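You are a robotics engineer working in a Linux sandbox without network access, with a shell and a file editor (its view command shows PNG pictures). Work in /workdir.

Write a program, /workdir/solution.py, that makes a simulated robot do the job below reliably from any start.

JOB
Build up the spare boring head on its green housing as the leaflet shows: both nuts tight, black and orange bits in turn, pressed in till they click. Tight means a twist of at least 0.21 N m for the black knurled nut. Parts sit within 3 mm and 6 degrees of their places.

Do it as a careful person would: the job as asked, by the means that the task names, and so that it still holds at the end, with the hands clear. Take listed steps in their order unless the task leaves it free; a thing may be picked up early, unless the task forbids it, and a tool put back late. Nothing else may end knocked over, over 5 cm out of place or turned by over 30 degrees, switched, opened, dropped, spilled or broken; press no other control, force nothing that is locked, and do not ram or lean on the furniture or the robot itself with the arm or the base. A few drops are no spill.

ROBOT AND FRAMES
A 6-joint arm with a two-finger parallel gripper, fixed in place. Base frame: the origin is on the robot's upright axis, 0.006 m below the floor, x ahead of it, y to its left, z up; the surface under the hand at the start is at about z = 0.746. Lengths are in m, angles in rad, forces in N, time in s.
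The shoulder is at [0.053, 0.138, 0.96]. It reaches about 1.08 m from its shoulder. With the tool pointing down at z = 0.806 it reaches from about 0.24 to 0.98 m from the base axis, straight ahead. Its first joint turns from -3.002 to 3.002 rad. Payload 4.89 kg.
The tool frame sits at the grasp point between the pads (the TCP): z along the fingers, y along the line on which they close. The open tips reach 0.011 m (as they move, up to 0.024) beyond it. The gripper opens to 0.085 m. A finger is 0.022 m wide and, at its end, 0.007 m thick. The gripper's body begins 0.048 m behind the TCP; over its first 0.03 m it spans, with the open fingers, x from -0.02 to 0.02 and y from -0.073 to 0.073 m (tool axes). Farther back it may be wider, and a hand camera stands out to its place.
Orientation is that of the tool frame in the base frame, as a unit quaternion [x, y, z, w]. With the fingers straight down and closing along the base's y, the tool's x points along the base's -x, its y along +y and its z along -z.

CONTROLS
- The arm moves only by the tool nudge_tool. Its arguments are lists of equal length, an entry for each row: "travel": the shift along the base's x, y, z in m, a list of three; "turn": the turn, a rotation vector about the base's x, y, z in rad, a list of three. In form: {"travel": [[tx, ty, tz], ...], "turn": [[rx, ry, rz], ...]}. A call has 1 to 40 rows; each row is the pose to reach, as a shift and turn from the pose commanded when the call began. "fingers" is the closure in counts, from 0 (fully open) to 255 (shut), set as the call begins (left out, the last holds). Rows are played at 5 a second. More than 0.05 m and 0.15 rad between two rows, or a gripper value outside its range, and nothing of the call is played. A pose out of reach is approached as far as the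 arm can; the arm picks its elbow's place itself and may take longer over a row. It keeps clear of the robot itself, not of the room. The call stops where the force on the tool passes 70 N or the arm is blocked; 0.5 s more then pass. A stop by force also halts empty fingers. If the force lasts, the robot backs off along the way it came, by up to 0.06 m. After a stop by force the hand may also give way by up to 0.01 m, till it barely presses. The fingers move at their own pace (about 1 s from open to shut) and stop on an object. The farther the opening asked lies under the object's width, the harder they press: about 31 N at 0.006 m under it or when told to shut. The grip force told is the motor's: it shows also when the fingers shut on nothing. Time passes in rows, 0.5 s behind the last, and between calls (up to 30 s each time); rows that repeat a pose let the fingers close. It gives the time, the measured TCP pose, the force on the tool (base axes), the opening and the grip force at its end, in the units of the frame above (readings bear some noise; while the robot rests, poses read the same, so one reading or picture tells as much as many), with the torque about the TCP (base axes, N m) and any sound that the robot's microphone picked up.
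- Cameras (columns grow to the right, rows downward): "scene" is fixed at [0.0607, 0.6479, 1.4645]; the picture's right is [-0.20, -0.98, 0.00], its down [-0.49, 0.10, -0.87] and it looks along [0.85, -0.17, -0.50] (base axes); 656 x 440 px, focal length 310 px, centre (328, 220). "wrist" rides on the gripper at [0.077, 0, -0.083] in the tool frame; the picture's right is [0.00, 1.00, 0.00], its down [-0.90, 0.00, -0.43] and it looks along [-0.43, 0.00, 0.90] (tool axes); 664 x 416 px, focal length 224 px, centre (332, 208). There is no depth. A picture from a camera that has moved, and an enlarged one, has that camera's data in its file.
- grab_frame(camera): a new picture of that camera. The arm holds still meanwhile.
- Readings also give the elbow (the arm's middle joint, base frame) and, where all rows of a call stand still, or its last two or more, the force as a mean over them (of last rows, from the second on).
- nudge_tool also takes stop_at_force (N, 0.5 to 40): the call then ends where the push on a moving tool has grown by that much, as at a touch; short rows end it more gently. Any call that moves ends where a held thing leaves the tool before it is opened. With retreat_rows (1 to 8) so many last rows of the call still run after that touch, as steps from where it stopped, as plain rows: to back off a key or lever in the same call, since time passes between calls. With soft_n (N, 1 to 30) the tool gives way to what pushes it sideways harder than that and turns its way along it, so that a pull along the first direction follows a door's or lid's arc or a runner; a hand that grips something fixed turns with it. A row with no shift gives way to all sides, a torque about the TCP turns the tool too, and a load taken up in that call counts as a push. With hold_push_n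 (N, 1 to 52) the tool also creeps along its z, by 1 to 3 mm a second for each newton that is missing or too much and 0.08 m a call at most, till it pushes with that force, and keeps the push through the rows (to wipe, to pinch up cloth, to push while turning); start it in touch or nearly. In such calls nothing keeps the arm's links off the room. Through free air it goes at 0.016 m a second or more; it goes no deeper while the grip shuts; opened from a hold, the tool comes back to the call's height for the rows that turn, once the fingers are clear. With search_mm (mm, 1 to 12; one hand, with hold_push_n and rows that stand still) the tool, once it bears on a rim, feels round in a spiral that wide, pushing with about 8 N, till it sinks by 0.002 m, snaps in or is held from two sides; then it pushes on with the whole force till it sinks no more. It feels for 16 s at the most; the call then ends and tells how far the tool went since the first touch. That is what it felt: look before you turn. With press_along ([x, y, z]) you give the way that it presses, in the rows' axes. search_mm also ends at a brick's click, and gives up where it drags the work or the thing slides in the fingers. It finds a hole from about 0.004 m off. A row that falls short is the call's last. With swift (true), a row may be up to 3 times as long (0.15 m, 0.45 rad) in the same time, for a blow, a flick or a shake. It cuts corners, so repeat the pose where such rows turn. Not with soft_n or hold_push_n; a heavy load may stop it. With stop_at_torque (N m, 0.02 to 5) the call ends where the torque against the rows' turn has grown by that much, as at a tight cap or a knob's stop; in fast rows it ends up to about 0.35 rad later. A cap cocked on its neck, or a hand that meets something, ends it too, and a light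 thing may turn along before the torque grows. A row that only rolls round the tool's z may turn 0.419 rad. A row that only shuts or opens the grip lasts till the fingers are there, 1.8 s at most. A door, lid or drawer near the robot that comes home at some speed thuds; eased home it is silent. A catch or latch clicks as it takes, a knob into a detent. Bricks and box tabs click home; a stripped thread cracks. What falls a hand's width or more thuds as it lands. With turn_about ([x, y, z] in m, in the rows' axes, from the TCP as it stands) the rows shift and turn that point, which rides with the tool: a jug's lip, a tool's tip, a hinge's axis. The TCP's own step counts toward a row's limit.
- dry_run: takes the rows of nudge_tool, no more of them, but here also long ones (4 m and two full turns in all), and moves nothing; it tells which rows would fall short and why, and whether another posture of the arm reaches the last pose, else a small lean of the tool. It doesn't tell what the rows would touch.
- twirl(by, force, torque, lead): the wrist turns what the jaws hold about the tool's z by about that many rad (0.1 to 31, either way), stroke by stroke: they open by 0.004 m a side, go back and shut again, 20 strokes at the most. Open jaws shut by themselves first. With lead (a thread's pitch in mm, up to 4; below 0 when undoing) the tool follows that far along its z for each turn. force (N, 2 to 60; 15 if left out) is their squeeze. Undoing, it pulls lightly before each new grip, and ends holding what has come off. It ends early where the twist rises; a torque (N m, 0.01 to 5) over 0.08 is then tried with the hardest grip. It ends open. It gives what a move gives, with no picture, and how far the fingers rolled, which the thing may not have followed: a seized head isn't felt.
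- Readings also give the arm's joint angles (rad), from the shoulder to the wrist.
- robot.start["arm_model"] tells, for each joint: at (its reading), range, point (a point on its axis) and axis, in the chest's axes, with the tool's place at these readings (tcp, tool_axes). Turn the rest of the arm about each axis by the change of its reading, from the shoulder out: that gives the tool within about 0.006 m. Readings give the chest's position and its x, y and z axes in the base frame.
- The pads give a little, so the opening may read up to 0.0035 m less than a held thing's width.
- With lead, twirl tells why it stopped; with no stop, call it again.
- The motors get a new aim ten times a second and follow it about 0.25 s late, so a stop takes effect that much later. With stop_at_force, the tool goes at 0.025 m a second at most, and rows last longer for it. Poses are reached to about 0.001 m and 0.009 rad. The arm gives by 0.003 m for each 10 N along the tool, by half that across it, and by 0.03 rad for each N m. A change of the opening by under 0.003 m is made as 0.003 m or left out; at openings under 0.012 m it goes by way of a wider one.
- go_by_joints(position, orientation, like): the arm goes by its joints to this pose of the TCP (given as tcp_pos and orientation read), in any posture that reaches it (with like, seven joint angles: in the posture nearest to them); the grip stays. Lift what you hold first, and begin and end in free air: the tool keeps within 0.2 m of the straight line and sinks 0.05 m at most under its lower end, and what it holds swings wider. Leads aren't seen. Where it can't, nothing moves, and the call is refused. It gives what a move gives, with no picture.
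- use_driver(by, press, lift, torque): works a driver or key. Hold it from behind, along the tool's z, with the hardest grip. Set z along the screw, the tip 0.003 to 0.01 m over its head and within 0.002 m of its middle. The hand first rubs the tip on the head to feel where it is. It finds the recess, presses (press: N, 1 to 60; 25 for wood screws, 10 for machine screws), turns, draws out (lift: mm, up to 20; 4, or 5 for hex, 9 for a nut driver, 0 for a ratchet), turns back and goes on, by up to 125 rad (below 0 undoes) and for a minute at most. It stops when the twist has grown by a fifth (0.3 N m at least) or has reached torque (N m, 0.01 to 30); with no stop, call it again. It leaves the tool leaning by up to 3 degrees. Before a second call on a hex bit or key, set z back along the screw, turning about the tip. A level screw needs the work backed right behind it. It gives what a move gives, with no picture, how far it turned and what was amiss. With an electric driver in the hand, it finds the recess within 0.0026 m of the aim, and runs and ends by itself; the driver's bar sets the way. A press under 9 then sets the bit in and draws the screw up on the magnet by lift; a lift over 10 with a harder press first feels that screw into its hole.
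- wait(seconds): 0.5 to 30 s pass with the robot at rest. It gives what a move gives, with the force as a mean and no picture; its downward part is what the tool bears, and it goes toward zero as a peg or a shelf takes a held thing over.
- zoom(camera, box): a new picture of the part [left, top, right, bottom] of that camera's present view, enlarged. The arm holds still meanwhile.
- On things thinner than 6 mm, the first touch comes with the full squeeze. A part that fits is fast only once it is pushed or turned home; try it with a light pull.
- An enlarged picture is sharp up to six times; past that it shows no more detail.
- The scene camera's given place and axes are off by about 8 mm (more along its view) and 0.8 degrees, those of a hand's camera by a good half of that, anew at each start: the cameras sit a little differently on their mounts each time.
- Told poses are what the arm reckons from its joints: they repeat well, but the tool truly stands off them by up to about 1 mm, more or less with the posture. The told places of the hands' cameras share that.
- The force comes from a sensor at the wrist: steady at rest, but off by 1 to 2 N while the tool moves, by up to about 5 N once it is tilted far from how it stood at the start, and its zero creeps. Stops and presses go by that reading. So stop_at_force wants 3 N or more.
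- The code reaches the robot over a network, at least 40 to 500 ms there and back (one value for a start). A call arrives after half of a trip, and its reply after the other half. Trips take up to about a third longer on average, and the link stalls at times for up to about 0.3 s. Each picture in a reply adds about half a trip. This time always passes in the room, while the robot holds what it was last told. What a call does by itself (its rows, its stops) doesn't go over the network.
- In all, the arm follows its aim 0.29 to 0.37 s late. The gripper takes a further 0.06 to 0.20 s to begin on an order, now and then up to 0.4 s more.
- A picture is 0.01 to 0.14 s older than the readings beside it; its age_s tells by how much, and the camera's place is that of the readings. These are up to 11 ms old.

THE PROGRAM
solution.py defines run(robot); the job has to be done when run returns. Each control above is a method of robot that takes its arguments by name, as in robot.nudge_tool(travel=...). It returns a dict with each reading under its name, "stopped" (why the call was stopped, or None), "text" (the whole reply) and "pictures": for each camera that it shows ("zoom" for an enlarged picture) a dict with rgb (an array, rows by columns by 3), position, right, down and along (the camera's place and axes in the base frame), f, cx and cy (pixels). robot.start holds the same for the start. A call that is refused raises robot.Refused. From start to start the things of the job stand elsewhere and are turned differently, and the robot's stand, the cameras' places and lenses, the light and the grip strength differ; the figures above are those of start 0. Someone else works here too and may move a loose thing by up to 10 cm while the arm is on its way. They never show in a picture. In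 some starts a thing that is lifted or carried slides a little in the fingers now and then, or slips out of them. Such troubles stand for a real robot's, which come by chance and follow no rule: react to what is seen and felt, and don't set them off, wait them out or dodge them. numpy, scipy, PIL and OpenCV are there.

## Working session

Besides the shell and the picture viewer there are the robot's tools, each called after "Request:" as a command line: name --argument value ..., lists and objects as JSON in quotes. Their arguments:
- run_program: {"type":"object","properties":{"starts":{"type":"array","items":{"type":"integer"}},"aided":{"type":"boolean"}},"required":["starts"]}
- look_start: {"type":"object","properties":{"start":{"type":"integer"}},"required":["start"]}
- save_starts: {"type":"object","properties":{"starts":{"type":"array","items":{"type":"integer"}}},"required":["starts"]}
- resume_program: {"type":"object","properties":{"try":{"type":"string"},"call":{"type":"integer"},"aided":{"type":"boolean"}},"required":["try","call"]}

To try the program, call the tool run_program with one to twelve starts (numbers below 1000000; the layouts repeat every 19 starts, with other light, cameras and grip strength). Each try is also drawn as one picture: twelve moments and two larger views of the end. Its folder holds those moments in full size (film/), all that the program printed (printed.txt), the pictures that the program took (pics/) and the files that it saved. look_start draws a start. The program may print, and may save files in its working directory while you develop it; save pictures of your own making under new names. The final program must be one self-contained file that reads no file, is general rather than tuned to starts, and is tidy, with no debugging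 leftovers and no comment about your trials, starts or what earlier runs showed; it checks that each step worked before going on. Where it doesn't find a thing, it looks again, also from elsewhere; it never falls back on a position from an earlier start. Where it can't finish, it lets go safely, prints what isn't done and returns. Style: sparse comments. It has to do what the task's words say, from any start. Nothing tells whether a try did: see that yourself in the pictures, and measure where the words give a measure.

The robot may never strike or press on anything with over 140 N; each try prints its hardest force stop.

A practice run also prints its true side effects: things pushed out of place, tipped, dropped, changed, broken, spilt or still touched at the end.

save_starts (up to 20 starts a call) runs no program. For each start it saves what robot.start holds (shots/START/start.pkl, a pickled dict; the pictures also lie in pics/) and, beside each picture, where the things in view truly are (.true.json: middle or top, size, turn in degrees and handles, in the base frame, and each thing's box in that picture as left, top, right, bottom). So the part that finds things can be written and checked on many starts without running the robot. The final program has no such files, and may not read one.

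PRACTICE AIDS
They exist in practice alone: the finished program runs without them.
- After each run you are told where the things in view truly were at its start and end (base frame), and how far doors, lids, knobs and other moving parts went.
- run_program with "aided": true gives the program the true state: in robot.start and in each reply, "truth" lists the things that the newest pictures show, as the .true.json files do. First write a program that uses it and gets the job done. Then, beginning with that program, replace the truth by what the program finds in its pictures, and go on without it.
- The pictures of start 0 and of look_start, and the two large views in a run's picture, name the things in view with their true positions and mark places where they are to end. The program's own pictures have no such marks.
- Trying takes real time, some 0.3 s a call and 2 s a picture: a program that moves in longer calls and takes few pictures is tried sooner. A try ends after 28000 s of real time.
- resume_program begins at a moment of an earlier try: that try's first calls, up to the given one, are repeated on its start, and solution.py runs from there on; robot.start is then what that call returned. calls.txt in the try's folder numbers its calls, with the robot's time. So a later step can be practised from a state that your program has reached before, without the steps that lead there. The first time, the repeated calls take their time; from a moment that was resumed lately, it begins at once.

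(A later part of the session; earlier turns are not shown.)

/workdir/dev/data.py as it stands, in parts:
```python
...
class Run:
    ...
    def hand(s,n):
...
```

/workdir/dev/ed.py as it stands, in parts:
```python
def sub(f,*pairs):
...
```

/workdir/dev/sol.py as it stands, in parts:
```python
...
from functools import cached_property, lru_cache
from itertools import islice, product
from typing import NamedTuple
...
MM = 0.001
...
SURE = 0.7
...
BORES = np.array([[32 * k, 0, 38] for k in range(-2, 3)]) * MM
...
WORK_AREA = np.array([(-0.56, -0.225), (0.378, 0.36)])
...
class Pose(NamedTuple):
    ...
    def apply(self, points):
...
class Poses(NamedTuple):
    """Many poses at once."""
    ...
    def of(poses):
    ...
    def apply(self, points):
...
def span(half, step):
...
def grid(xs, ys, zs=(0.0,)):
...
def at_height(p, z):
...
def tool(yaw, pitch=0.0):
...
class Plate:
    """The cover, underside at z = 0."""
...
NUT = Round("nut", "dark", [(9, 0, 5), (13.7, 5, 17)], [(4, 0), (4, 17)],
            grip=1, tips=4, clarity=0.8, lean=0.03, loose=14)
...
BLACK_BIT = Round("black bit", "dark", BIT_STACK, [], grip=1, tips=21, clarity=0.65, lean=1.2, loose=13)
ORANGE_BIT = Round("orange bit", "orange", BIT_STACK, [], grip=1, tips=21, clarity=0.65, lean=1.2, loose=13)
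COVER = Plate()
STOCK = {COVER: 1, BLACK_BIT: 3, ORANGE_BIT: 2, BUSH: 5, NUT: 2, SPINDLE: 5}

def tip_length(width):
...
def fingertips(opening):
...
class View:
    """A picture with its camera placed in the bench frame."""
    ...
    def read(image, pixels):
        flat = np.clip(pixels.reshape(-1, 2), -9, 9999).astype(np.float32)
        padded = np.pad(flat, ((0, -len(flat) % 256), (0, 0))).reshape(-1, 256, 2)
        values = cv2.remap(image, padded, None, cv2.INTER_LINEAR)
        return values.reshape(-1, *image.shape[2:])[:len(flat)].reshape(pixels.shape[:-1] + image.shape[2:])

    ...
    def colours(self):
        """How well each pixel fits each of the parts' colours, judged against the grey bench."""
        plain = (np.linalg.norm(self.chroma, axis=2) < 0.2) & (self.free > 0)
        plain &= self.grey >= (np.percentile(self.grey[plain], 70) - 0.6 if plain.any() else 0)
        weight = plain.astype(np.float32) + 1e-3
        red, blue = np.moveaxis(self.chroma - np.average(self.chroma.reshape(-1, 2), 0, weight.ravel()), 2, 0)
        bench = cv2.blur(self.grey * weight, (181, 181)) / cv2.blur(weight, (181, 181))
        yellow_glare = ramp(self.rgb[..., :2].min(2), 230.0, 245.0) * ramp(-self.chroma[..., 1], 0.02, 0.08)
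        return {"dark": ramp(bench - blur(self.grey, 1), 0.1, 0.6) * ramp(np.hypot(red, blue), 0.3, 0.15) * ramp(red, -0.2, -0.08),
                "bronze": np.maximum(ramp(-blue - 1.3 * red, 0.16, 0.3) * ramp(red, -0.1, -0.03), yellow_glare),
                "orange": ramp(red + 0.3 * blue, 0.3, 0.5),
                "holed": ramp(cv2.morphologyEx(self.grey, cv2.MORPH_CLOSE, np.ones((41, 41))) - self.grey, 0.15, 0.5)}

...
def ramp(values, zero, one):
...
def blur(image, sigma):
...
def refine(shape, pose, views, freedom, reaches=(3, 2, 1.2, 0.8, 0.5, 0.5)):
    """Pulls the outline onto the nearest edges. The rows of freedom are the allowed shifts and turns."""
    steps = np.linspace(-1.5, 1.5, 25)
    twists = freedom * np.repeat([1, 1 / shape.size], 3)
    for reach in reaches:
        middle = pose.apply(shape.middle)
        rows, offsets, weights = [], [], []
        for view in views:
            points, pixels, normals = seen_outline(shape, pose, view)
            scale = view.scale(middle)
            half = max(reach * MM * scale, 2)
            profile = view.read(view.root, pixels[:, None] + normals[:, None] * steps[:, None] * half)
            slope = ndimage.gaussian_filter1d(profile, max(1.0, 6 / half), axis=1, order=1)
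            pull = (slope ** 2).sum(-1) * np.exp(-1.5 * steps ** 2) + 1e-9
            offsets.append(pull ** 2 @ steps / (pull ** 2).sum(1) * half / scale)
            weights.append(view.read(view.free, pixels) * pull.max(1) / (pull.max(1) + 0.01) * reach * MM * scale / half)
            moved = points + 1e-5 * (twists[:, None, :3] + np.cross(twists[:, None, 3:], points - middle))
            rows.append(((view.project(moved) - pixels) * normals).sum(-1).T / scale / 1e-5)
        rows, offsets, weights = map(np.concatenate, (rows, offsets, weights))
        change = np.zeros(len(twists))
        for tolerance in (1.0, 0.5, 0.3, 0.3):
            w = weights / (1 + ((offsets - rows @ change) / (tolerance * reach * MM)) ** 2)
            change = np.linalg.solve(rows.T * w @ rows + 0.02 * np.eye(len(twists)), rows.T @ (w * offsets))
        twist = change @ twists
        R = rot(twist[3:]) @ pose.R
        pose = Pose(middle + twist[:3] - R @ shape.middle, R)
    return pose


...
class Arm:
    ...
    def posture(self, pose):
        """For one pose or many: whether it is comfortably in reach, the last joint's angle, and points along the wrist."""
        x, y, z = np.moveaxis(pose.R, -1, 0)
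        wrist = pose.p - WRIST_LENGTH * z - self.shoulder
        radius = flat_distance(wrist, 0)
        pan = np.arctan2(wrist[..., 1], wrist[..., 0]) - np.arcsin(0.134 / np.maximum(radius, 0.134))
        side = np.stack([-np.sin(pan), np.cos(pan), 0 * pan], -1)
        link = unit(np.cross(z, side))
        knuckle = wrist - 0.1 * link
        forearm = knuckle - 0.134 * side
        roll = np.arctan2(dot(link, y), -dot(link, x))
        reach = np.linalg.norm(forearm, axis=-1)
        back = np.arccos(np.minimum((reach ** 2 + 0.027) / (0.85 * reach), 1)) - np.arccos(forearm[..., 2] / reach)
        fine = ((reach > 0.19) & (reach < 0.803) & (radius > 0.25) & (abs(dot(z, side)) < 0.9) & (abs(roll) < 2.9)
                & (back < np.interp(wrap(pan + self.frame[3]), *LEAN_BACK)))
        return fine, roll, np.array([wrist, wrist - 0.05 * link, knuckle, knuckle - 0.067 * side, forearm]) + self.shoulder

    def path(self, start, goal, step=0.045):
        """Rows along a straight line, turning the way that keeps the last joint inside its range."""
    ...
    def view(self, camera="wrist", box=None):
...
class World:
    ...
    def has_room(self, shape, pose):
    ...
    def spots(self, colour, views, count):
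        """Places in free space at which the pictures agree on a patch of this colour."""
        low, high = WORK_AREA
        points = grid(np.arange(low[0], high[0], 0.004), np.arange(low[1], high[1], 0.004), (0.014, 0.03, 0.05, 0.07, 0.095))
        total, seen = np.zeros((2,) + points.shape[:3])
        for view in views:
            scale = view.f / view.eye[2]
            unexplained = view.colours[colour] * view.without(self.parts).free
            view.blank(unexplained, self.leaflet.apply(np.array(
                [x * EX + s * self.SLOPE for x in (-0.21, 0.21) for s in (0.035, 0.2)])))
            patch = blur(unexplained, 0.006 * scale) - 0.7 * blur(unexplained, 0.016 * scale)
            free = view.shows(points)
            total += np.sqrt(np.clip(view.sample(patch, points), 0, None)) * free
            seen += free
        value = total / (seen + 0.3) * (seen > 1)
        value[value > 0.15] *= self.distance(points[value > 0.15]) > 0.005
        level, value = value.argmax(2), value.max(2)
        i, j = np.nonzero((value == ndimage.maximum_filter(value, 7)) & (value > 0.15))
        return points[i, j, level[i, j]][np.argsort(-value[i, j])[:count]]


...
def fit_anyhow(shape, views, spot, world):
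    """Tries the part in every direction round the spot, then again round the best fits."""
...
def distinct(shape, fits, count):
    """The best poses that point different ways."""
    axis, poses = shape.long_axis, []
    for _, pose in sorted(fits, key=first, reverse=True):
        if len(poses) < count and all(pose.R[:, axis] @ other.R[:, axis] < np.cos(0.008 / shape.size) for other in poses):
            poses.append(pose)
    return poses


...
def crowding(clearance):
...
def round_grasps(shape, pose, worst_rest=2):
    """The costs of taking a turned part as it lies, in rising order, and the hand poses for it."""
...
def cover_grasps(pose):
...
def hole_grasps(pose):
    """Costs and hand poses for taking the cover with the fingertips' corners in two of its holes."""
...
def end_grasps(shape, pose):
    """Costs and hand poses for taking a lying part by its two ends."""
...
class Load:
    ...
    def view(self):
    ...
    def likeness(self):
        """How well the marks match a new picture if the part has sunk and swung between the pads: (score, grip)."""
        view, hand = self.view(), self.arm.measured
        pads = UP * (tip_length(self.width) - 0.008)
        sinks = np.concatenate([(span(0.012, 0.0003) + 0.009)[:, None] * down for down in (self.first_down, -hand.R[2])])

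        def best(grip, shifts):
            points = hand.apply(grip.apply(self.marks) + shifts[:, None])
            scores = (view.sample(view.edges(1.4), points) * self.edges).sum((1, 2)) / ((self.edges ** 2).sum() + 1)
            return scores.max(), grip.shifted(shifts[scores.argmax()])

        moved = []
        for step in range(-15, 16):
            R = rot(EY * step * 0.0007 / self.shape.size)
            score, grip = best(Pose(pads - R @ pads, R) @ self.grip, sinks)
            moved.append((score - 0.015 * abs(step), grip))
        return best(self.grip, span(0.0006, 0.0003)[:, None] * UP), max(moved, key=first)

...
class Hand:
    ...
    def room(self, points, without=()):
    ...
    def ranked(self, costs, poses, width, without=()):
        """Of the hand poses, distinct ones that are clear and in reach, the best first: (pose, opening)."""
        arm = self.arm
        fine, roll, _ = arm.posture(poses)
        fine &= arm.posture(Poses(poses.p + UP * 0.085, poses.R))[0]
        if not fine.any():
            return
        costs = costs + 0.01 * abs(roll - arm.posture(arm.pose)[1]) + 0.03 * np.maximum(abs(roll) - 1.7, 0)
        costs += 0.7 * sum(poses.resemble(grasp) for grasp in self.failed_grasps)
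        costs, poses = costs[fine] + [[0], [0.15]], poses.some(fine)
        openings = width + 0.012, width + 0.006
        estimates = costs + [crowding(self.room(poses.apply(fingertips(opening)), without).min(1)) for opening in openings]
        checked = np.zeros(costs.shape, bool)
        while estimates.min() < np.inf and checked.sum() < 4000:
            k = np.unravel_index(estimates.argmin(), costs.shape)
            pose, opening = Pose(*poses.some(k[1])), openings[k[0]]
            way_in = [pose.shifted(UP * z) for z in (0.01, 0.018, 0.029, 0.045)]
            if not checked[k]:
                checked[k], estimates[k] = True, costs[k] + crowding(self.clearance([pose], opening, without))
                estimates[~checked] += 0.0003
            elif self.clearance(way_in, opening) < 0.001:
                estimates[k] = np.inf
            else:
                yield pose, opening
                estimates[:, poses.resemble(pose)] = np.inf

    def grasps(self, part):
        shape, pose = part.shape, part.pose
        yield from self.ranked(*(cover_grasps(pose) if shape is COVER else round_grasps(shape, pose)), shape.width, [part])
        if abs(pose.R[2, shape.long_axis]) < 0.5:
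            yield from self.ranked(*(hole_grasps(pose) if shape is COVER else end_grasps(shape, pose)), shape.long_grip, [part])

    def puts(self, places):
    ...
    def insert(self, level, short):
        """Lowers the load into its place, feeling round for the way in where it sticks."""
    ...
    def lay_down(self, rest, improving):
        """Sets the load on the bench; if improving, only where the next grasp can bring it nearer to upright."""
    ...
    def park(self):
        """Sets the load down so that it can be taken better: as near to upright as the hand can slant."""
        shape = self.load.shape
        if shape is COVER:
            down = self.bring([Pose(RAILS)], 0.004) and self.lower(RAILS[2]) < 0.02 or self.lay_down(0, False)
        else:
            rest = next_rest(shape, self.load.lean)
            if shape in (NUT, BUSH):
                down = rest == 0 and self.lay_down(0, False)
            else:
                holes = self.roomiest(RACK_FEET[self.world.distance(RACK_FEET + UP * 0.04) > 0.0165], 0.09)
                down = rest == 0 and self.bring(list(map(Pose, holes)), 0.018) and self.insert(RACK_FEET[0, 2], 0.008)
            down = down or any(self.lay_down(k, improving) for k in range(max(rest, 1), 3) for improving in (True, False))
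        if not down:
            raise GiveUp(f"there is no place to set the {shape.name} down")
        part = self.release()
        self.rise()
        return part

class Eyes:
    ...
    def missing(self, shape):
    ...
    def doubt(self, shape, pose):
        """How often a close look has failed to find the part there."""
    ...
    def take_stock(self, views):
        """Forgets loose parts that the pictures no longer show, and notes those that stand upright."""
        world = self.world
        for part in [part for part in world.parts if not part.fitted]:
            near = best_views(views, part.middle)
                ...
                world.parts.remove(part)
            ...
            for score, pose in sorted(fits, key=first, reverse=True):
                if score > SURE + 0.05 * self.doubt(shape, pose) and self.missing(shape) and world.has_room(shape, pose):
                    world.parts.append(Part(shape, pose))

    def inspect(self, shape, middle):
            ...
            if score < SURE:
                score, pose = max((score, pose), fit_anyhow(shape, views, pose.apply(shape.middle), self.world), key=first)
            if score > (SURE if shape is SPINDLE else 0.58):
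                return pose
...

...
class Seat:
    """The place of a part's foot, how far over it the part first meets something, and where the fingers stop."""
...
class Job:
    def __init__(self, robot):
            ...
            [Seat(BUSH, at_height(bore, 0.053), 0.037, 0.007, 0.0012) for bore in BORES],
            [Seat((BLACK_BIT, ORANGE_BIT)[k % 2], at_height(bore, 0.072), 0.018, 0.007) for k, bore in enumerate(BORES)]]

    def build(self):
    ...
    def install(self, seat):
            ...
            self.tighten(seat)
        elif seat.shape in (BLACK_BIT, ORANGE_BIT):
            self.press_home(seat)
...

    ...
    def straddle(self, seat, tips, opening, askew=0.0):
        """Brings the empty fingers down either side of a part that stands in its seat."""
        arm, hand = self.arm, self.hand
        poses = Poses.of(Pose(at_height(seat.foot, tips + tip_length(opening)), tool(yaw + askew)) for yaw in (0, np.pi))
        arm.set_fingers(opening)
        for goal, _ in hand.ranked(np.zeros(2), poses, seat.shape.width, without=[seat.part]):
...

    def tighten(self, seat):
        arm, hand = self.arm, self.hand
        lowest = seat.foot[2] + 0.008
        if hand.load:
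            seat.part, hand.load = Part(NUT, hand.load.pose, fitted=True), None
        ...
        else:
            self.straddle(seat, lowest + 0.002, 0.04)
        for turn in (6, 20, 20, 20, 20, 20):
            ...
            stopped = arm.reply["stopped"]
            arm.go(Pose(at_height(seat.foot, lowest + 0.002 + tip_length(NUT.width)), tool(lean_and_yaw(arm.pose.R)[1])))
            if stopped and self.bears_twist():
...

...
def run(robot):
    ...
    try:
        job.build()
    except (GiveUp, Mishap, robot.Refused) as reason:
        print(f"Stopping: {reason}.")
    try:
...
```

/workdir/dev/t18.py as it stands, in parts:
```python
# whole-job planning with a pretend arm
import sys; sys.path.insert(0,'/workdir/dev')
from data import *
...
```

```bash
cd /workdir && cat > /tmp/e.py <<'E'
import sys; sys.path.insert(0,'/workdir/dev')
from ed import *
sub('src/30_view.py',
('''        return {"dark": ramp(bench - blur(self.grey, 1), 0.1, 0.6) * ramp(np.hypot(red, blue), 0.3, 0.15) * ramp(red, -0.2, -0.08),
''','''        colourless = ramp(np.hypot(red, blue), 0.3, 0.15) * ramp(red, -0.2, -0.08)
        return {"dark": ramp(bench - blur(self.grey, 1), 0.1, 0.6) * colourless,
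'''),
('((0, -len(flat) % 256), (0, 0))','((0, 256 - len(flat) % 256), (0, 0))'))
sub('src/35_fit.py',
('''            weights.append(view.read(view.free, pixels) * pull.max(1) / (pull.max(1) + 0.01) * reach * MM * scale / half)
''','''            strength = pull.max(1) / (pull.max(1) + 0.01)
            weights.append(view.read(view.free, pixels) * strength * reach * MM * scale / half)
'''))
sub('src/40_arm.py',
('whether it is comfortably in reach, the last joint\'s angle, and points along the wrist','whether it is well in reach, the last joint\'s angle, and points along the wrist'),
('''        return fine, roll, np.array([wrist, wrist - 0.05 * link, knuckle, knuckle - 0.067 * side, forearm]) + self.shoulder
''','''        points = np.array([wrist, wrist - 0.05 * link, knuckle, knuckle - 0.067 * side, forearm])
        return fine, roll, points + self.shoulder
'''))
sub('src/45_world.py',
('''        low, high = WORK_AREA
        points = grid(np.arange(low[0], high[0], 0.004), np.arange(low[1], high[1], 0.004), (0.014, 0.03, 0.05, 0.07, 0.095))
''','''        points = grid(*(np.arange(low, high, 0.004) for low, high in WORK_AREA.T), (0.014, 0.03, 0.05, 0.07, 0.095))
'''),
('''    axis, poses = shape.long_axis, []
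''','''    axis, alike, poses = shape.long_axis, np.cos(0.008 / shape.size), []
'''),
('< np.cos(0.008 / shape.size) for other','< alike for other'))
sub('src/50_hand.py',
('''        sinks = np.concatenate([(span(0.012, 0.0003) + 0.009)[:, None] * down for down in (self.first_down, -hand.R[2])])
''','''        depths = span(0.012, 0.0003)[:, None] + 0.009
        sinks = np.concatenate([depths * down for down in (self.first_down, -hand.R[2])])
'''),
('''        estimates = costs + [crowding(self.room(poses.apply(fingertips(opening)), without).min(1)) for opening in openings]
''','''        estimates = costs + [crowding(self.room(poses.apply(fingertips(opening)), without).min(1))
                             for opening in openings]
'''),
('''        yield from self.ranked(*(cover_grasps(pose) if shape is COVER else round_grasps(shape, pose)), shape.width, [part])
''','''        across = cover_grasps(pose) if shape is COVER else round_grasps(shape, pose)
        yield from self.ranked(*across, shape.width, [part])
'''),
('''            yield from self.ranked(*(hole_grasps(pose) if shape is COVER else end_grasps(shape, pose)), shape.long_grip, [part])
''','''            lengthwise = hole_grasps(pose) if shape is COVER else end_grasps(shape, pose)
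            yield from self.ranked(*lengthwise, shape.long_grip, [part])
'''),
('''any(self.lay_down(k, improving) for k in range(max(rest, 1), 3) for improving in (True, False))''','''any(self.lay_down(*way) for way in product(range(max(rest, 1), 3), (True, False)))'''))
sub('src/60_eyes.py',
('''                if score > SURE + 0.05 * self.doubt(shape, pose) and self.missing(shape) and world.has_room(shape, pose):
''','''                sure = score > SURE + 0.05 * self.doubt(shape, pose)
                if sure and self.missing(shape) and world.has_room(shape, pose):
'''),
('''                score, pose = max((score, pose), fit_anyhow(shape, views, pose.apply(shape.middle), self.world), key=first)
''','''                again = fit_anyhow(shape, views, pose.apply(shape.middle), self.world)
                score, pose = max((score, pose), again, key=first)
'''))
sub('src/70_job.py',
('''            [Seat((BLACK_BIT, ORANGE_BIT)[k % 2], at_height(bore, 0.072), 0.018, 0.007) for k, bore in enumerate(BORES)]]
''','''            [Seat(bit, at_height(bore, 0.072), 0.018, 0.007) for bit, bore in zip(cycle(BITS), BORES)]]
'''),
('seat.shape in (BLACK_BIT, ORANGE_BIT)','seat.shape in BITS'),
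('''        poses = Poses.of(Pose(at_height(seat.foot, tips + tip_length(opening)), tool(yaw + askew)) for yaw in (0, np.pi))
''','''        place = at_height(seat.foot, tips + tip_length(opening))
        poses = Poses.of(Pose(place, tool(yaw + askew)) for yaw in (0, np.pi))
'''),
('''        lowest = seat.foot[2] + 0.008
''','''        tips = seat.foot[2] + 0.01
'''),
('self.straddle(seat, lowest + 0.002, 0.04)','self.straddle(seat, tips, 0.04)'),
('lowest + 0.002 + tip_length(NUT.width)','tips + tip_length(NUT.width)'),
('''    except (GiveUp, Mishap, robot.Refused) as reason:
''','''    except Exception as reason:
'''))
sub('src/10_head.py',('import islice, product','import cycle, islice, product'))
sub('src/25_shapes.py',('COVER = Plate()\n','BITS = BLACK_BIT, ORANGE_BIT\nCOVER = Plate()\n'))
E
python3 /tmp/e.py; python3 dev/build.py final; awk 'length>120' solution.py; python3 -c "
import sys; sys.path.insert(0,'dev')
import sol,numpy as np
print(sol.View.read(np.zeros((9,9,2),np.float32),np.zeros((5,0,2))).shape)"; timeout 100 python3 dev/t18.py | head -4; cp solution.py dev/final_a.py
```

```text
(5, 0, 2)
0 11s sp sp sp sp(-291,83 t0 sl15 ln15 c18.0) sp(-369,94 t0 sl22 ln22 c18.0) co nu nu <31>110> bu <80>110> bu bu bu bu bl or bl or bl
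1 7s sp <90>115> sp(-329,-135 t0 sl8 ln8 c18.0) sp(-94,124 t0 sl8 ln8 c18.0) sp(-287,-29 t0 sl8 ln8 c18.0) sp(-316,50 t0 sl30 ln30 c18.0) co <31>110> nu nu <66>112> bu bu bu bu bu bl or bl or bl
2 5s sp sp sp sp(-264,171 t0 sl30 ln30 c18.0) sp(-353,154 t0 sl38 ln38 c18.0) co nu(-334,39 t0 sl15 ln15 c18.0) nu nu(-427,-68 t0 sl15 ln15 c18.0) nu <57>124> bu bu <50>116> bu <85>114> bu bu bl or bl or bl
3 6s sp sp sp(-345,50 t0 sl8 ln8 c18.0) sp(-237,153 t0 sl15 ln15 c18.0) sp(-314,114 t0 sl15 ln15 c18.0) co <88>113> nu nu bu <61>115> bu <51>118> bu bu bu bl or bl or blTraceback (most recent call last):
  File "/workdir/dev/t18.py", line 35, in <module>
    print(k,'%.0fs'%(time.time()-t),' '.join(LOG),flush=True)
    ~~~~~^^^^^^^^^^^^^^^^^^^^^^^^^^^^^^^^^^^^^^^^^^^^^^^^^^^^
BrokenPipeError: [Errno 32] Broken pipe
Exception ignored on flushing sys.stdout:
BrokenPipeError: [Errno 32] Broken pipe
```

Request:
run_program --starts '[116,117,118,119,120,121]' --aided false

```text
start 116: the program ran to its end; ended at 1219 s after 807 calls; force stops 0; side effects: none; picture: runs/027_start116/film.png
truly, at the start (base frame, m): geared spindle middle [0.807, 0.336, 0.784], turned -139.0 degrees; geared spindle middle [0.865, 0.67, 0.784], turned 103.0 degrees; geared spindle middle [0.878, 0.58, 0.784], turned 146.0 degrees; geared spindle middle [0.641, 0.374, 0.784], turned -122.0 degrees; geared spindle middle [0.806, 0.464, 0.784], turned 135.0 degrees; head cover middle [0.568, 0.327, 0.77], turned -92.0 degrees; bronze bush middle [0.601, 0.062, 0.759], turned -102.0 degrees; bronze bush middle [0.788, 0.199, 0.759], turned 147.0 degrees; bronze bush middle [0.745, -0.008, 0.759], turned -155.0 degrees; bronze bush middle [0.52, 0.037, 0.759],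 turned 163.0 degrees; bronze bush middle [0.823, 0.025, 0.759], turned -78.0 degrees; black knurled nut middle [0.749, 0.654, 0.758], turned -36.0 degrees; black knurled nut middle [0.645, 0.751, 0.758], turned -108.0 degrees; black boring bit middle [0.575, 0.116, 0.791], turned -92.0 degrees; orange boring bit middle [0.719, 0.112, 0.791], turned -92.0 degrees; black boring bit middle [0.623, 0.115, 0.791], turned -92.0 degrees
truly, at the end (base frame, m): geared spindle middle [0.697, 0.29, 0.804], turned 171.0 degrees; geared spindle middle [0.7, 0.386, 0.804], turned 6.0 degrees; geared spindle middle [0.699, 0.354, 0.804], turned -134.0 degrees; geared spindle middle [0.696, 0.258, 0.804], turned -129.0 degrees; geared spindle middle [0.698, 0.322, 0.804], turned 125.0 degrees; head cover middle [0.698, 0.323, 0.806], turned -92.0 degrees; bronze bush middle [0.699, 0.354, 0.811], turned -28.0 degrees; bronze bush middle [0.696, 0.259, 0.811], turned 147.0 degrees; bronze bush middle [0.698, 0.323, 0.811], turned -159.0 degrees; bronze bush middle [0.7, 0.386, 0.811], turned -138.0 degrees; bronze bush middle [0.697, 0.29, 0.811], turned -53.0 degrees; black knurled nut middle [0.702, 0.434, 0.82], turned -62.0 degrees; black knurled nut middle [0.694, 0.21, 0.82], turned -151.0 degrees; black boring bit middle [0.7, 0.386, 0.858], turned -74.0 degrees; orange boring bit middle [0.699, 0.354, 0.858], turned -43.0 degrees; black boring bit middle [0.698, 0.322, 0.858], turned -73.0 degrees
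Trying again: the bush isn't properly in the fingers.
The boring head is built up.

start 117: the program ran to its end; ended at 1198 s after 742 calls; force stops 0; side effects: none; picture: runs/027_start117/film.png
truly, at the start (base frame, m): geared spindle middle [0.793, 0.626, 0.778], turned 91.0 degrees; geared spindle middle [0.825, 0.307, 0.778], turned 111.0 degrees; geared spindle middle [0.727, 0.653, 0.778], turned 100.0 degrees; geared spindle middle [0.837, 0.552, 0.778], turned -45.0 degrees; geared spindle middle [0.757, 0.216, 0.778], turned -134.0 degrees; head cover middle [0.571, 0.296, 0.764], turned -86.0 degrees; bronze bush middle [0.641, 0.161, 0.752], turned 173.0 degrees; bronze bush middle [0.853, -0.012, 0.752], turned 97.0 degrees; bronze bush middle [0.674, -0.014, 0.752], turned -20.0 degrees; bronze bush middle [0.796, 0.356, 0.752], turned 87.0 degrees; bronze bush middle [0.837, 0.219, 0.752], turned 32.0 degrees; black knurled nut middle [0.542, 0.617, 0.752], turned -108.0 degrees; black knurled nut middle [0.614, 0.66, 0.752], turned -164.0 degrees; black boring bit middle [0.6, 0.087, 0.785], turned -86.0 degrees; orange boring bit middle [0.744, 0.097, 0.785], turned -86.0 degrees; black boring bit middle [0.648, 0.091, 0.785], turned -86.0 degrees
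truly, at the end (base frame, m): geared spindle middle [0.699, 0.337, 0.798], turned 3.0 degrees; geared spindle middle [0.706, 0.241, 0.798], turned 101.0 degrees; geared spindle middle [0.703, 0.273, 0.798], turned 25.0 degrees; geared spindle middle [0.701, 0.305, 0.798], turned -130.0 degrees; geared spindle middle [0.697, 0.369, 0.798], turned -64.0 degrees; head cover middle [0.701, 0.305, 0.8], turned -86.0 degrees; bronze bush middle [0.696, 0.369, 0.805], turned -112.0 degrees; bronze bush middle [0.701, 0.305, 0.805], turned 123.0 degrees; bronze bush middle [0.699, 0.337, 0.805], turned 27.0 degrees; bronze bush middle [0.706, 0.241, 0.805], turned 132.0 degrees; bronze bush middle [0.703, 0.273, 0.805], turned 49.0 degrees; black knurled nut middle [0.693, 0.417, 0.814], turned -130.0 degrees; black knurled nut middle [0.709, 0.193, 0.814], turned 133.0 degrees; black boring bit middle [0.697, 0.369, 0.852], turned -66.0 degrees; orange boring bit middle [0.699, 0.337, 0.852], turned -37.0 degrees; black boring bit middle [0.701, 0.305, 0.852], turned -67.0 degrees
The boring head is built up.

start 118: the program ran to its end; ended at 1585 s after 912 calls; force stops 0; side effects: none; picture: runs/027_start118/film.png
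truly, at the start (base frame, m): geared spindle middle [0.793, 0.417, 0.775], turned 53.0 degrees; geared spindle middle [0.483, 0.468, 0.775], turned -11.0 degrees; geared spindle middle [0.586, 0.652, 0.775], turned -111.0 degrees; geared spindle middle [0.714, 0.61, 0.775], turned 156.0 degrees; geared spindle middle [0.641, 0.591, 0.775], turned 2.0 degrees; head cover middle [0.536, 0.304, 0.761], turned -92.0 degrees; bronze bush middle [0.794, 0.091, 0.749], turned 1.0 degrees; bronze bush middle [0.742, -0.031, 0.749], turned 53.0 degrees; bronze bush middle [0.608, 0.27, 0.749], turned -36.0 degrees; bronze bush middle [0.794, 0.252, 0.749], turned 46.0 degrees; bronze bush middle [0.737, 0.274, 0.749], turned -124.0 degrees; black knurled nut middle [0.811, 0.617, 0.749], turned -2.0 degrees; black knurled nut middle [0.81, 0.328, 0.749], turned 132.0 degrees; black boring bit middle [0.541, 0.094, 0.782], turned -92.0 degrees; orange boring bit middle [0.685, 0.087, 0.782], turned -92.0 degrees; black boring bit middle [0.589, 0.092, 0.782], turned -92.0 degrees
truly, at the end (base frame, m): geared spindle middle [0.666, 0.298, 0.795], turned 48.0 degrees; geared spindle middle [0.663, 0.234, 0.795], turned -39.0 degrees; geared spindle middle [0.665, 0.266, 0.795], turned -146.0 degrees; geared spindle middle [0.668, 0.33, 0.795], turned 136.0 degrees; geared spindle middle [0.669, 0.363, 0.795], turned 111.0 degrees; head cover middle [0.666, 0.299, 0.797], turned -93.0 degrees; bronze bush middle [0.666, 0.298, 0.802], turned 29.0 degrees; bronze bush middle [0.669, 0.363, 0.803], turned 104.0 degrees; bronze bush middle [0.663, 0.235, 0.802], turned 40.0 degrees; bronze bush middle [0.665, 0.267, 0.802], turned 51.0 degrees; bronze bush middle [0.668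, 0.33, 0.802], turned -68.0 degrees; black knurled nut middle [0.661, 0.187, 0.811], turned -76.0 degrees; black knurled nut middle [0.671, 0.41, 0.811], turned 140.0 degrees; black boring bit middle [0.669, 0.363, 0.849], turned -77.0 degrees; orange boring bit middle [0.668, 0.33, 0.849], turned -43.0 degrees; black boring bit middle [0.666, 0.298, 0.849], turned -73.0 degrees
Trying again: the spindle isn't properly in the fingers.
Trying again: the cover isn't properly in the fingers.
Trying again: the nut isn't properly in the fingers.
The boring head is built up.

start 119: the program ran to its end; ended at 1214 s after 753 calls; force stops 0; side effects: none; picture: runs/027_start119/film.png
truly, at the start (base frame, m): geared spindle middle [0.414, 0.431, 0.776], turned -14.0 degrees; geared spindle middle [0.773, 0.461, 0.776], turned -179.0 degrees; geared spindle middle [0.537, 0.653, 0.776], turned 20.0 degrees; geared spindle middle [0.542, 0.595, 0.776], turned -49.0 degrees; geared spindle middle [0.524, 0.524, 0.776], turned -126.0 degrees; head cover middle [0.475, 0.23, 0.762], turned -87.0 degrees; bronze bush middle [0.689, 0.184, 0.75], turned 132.0 degrees; bronze bush middle [0.78, 0.092, 0.75], turned -79.0 degrees; bronze bush middle [0.696, 0.252, 0.75], turned -180.0 degrees; bronze bush middle [0.68, -0.08, 0.75], turned -112.0 degrees; bronze bush middle [0.748, 0.201, 0.75], turned 93.0 degrees; black knurled nut middle [0.694, 0.396, 0.75], turned -12.0 degrees; black knurled nut middle [0.768, 0.302, 0.75], turned -75.0 degrees; black boring bit middle [0.5, 0.021, 0.783], turned -87.0 degrees; orange boring bit middle [0.644, 0.029, 0.783], turned -87.0 degrees; black boring bit middle [0.548, 0.024, 0.783], turned -87.0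 degrees
truly, at the end (base frame, m): geared spindle middle [0.609, 0.173, 0.796], turned -20.0 degrees; geared spindle middle [0.601, 0.301, 0.796], turned 171.0 degrees; geared spindle middle [0.603, 0.269, 0.796], turned -8.0 degrees; geared spindle middle [0.605, 0.237, 0.796], turned -79.0 degrees; geared spindle middle [0.607, 0.205, 0.796], turned 144.0 degrees; head cover middle [0.605, 0.237, 0.798], turned -87.0 degrees; bronze bush middle [0.603, 0.269, 0.803], turned -134.0 degrees; bronze bush middle [0.607, 0.206, 0.803], turned -64.0 degrees; bronze bush middle [0.609, 0.173, 0.803], turned -136.0 degrees; bronze bush middle [0.602, 0.301, 0.803], turned -62.0 degrees; bronze bush middle [0.605, 0.237, 0.803], turned 142.0 degrees; black knurled nut middle [0.599, 0.349, 0.812], turned -22.0 degrees; black knurled nut middle [0.611, 0.125, 0.812], turned -97.0 degrees; black boring bit middle [0.601, 0.301, 0.85], turned -57.0 degrees; orange boring bit middle [0.603, 0.269, 0.85], turned -25.0 degrees; black boring bit middle [0.605, 0.237, 0.85], turned -57.0 degrees
The boring head is built up.

start 120: the program ran to its end; ended at 1312 s after 755 calls; force stops 0; side effects: none; picture: runs/027_start120/film.png
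truly, at the start (base frame, m): geared spindle middle [0.826, 0.529, 0.774], turned -51.0 degrees; geared spindle middle [0.658, 0.677, 0.774], turned -143.0 degrees; geared spindle middle [0.782, 0.335, 0.774], turned -45.0 degrees; geared spindle middle [0.595, 0.317, 0.774], turned 11.0 degrees; geared spindle middle [0.729, 0.616, 0.774], turned 86.0 degrees; head cover middle [0.531, 0.287, 0.76], turned -90.0 degrees; bronze bush middle [0.575, 0.122, 0.748], turned 145.0 degrees; bronze bush middle [0.486, 0.112, 0.748], turned 37.0 degrees; bronze bush middle [0.76, 0.266, 0.748], turned -43.0 degrees; bronze bush middle [0.709, 0.002, 0.748], turned 75.0 degrees; bronze bush middle [0.64, -0.044, 0.748], turned 144.0 degrees; black knurled nut middle [0.662, 0.608, 0.748], turned -77.0 degrees; black knurled nut middle [0.749, 0.394, 0.748], turned -24.0 degrees; black boring bit middle [0.544, 0.077, 0.781], turned -90.0 degrees; orange boring bit middle [0.688, 0.077, 0.781], turned -90.0 degrees; black boring bit middle [0.592, 0.077, 0.781], turned -90.0 degrees
truly, at the end (base frame, m): geared spindle middle [0.662, 0.351, 0.794], turned -8.0 degrees; geared spindle middle [0.661, 0.287, 0.794], turned 178.0 degrees; geared spindle middle [0.661, 0.255, 0.794], turned -95.0 degrees; geared spindle middle [0.661, 0.223, 0.794], turned 6.0 degrees; geared spindle middle [0.662, 0.319, 0.794], turned 52.0 degrees; head cover middle [0.662, 0.287, 0.796], turned -90.0 degrees; bronze bush middle [0.662, 0.319, 0.801], turned 156.0 degrees; bronze bush middle [0.661, 0.351, 0.801], turned 121.0 degrees; bronze bush middle [0.661, 0.223, 0.801], turned -45.0 degrees; bronze bush middle [0.661, 0.255, 0.801], turned 150.0 degrees; bronze bush middle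 [0.661, 0.287, 0.801], turned -142.0 degrees; black knurled nut middle [0.661, 0.175, 0.81], turned -113.0 degrees; black knurled nut middle [0.662, 0.399, 0.81], turned -35.0 degrees; black boring bit middle [0.662, 0.351, 0.848], turned -71.0 degrees; orange boring bit middle [0.662, 0.319, 0.848], turned -41.0 degrees; black boring bit middle [0.661, 0.287, 0.848], turned -71.0 degrees
The boring head is built up.

start 121: the program ran to its end; ended at 1316 s after 758 calls; force stops 0; side effects: none; picture: runs/027_start121/film.png
truly, at the start (base frame, m): geared spindle middle [0.627, 0.621, 0.767], turned -106.0 degrees; geared spindle middle [0.765, 0.322, 0.767], turned -179.0 degrees; geared spindle middle [0.607, 0.413, 0.767], turned 161.0 degrees; geared spindle middle [0.518, 0.665, 0.767], turned -76.0 degrees; geared spindle middle [0.757, 0.434, 0.767], turned -30.0 degrees; head cover middle [0.54, 0.341, 0.753], turned -91.0 degrees; bronze bush middle [0.569, 0.044, 0.741], turned -40.0 degrees; bronze bush middle [0.743, 0.21, 0.741], turned -111.0 degrees; bronze bush middle [0.498, 0.162, 0.741], turned 35.0 degrees; bronze bush middle [0.488, 0.089, 0.741], turned -169.0 degrees; bronze bush middle [0.594, 0.185, 0.741], turned -6.0 degrees; black knurled nut middle [0.627, 0.699, 0.74], turned -22.0 degrees; black knurled nut middle [0.479, 0.385, 0.74], turned -115.0 degrees; black boring bit middle [0.549, 0.131, 0.774], turned -91.0 degrees; orange boring bit middle [0.693, 0.127, 0.774], turned -91.0 degrees; black boring bit middle [0.597, 0.13, 0.774], turned -91.0 degrees
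truly, at the end (base frame, m): geared spindle middle [0.672, 0.402, 0.787], turned -128.0 degrees; geared spindle middle [0.669, 0.306, 0.787], turned 119.0 degrees; geared spindle middle [0.669, 0.274, 0.787], turned 138.0 degrees; geared spindle middle [0.67, 0.338, 0.787], turned -106.0 degrees; geared spindle middle [0.671, 0.37, 0.787], turned -44.0 degrees; head cover middle [0.671, 0.338, 0.789], turned -91.0 degrees; bronze bush middle [0.671, 0.37, 0.794], turned 41.0 degrees; bronze bush middle [0.669, 0.306, 0.794], turned -47.0 degrees; bronze bush middle [0.67, 0.338, 0.794], turned 133.0 degrees; bronze bush middle [0.672, 0.402, 0.794], turned -120.0 degrees; bronze bush middle [0.669, 0.274, 0.794], turned 37.0 degrees; black knurled nut middle [0.667, 0.226, 0.802], turned -66.0 degrees; black knurled nut middle [0.673, 0.45, 0.802], turned -120.0 degrees; black boring bit middle [0.672, 0.402, 0.841], turned -72.0 degrees; orange boring bit middle [0.671, 0.37, 0.841], turned -47.0 degrees; black boring bit middle [0.671, 0.338, 0.841], turned -72.0 degrees
The boring head is built up.
```

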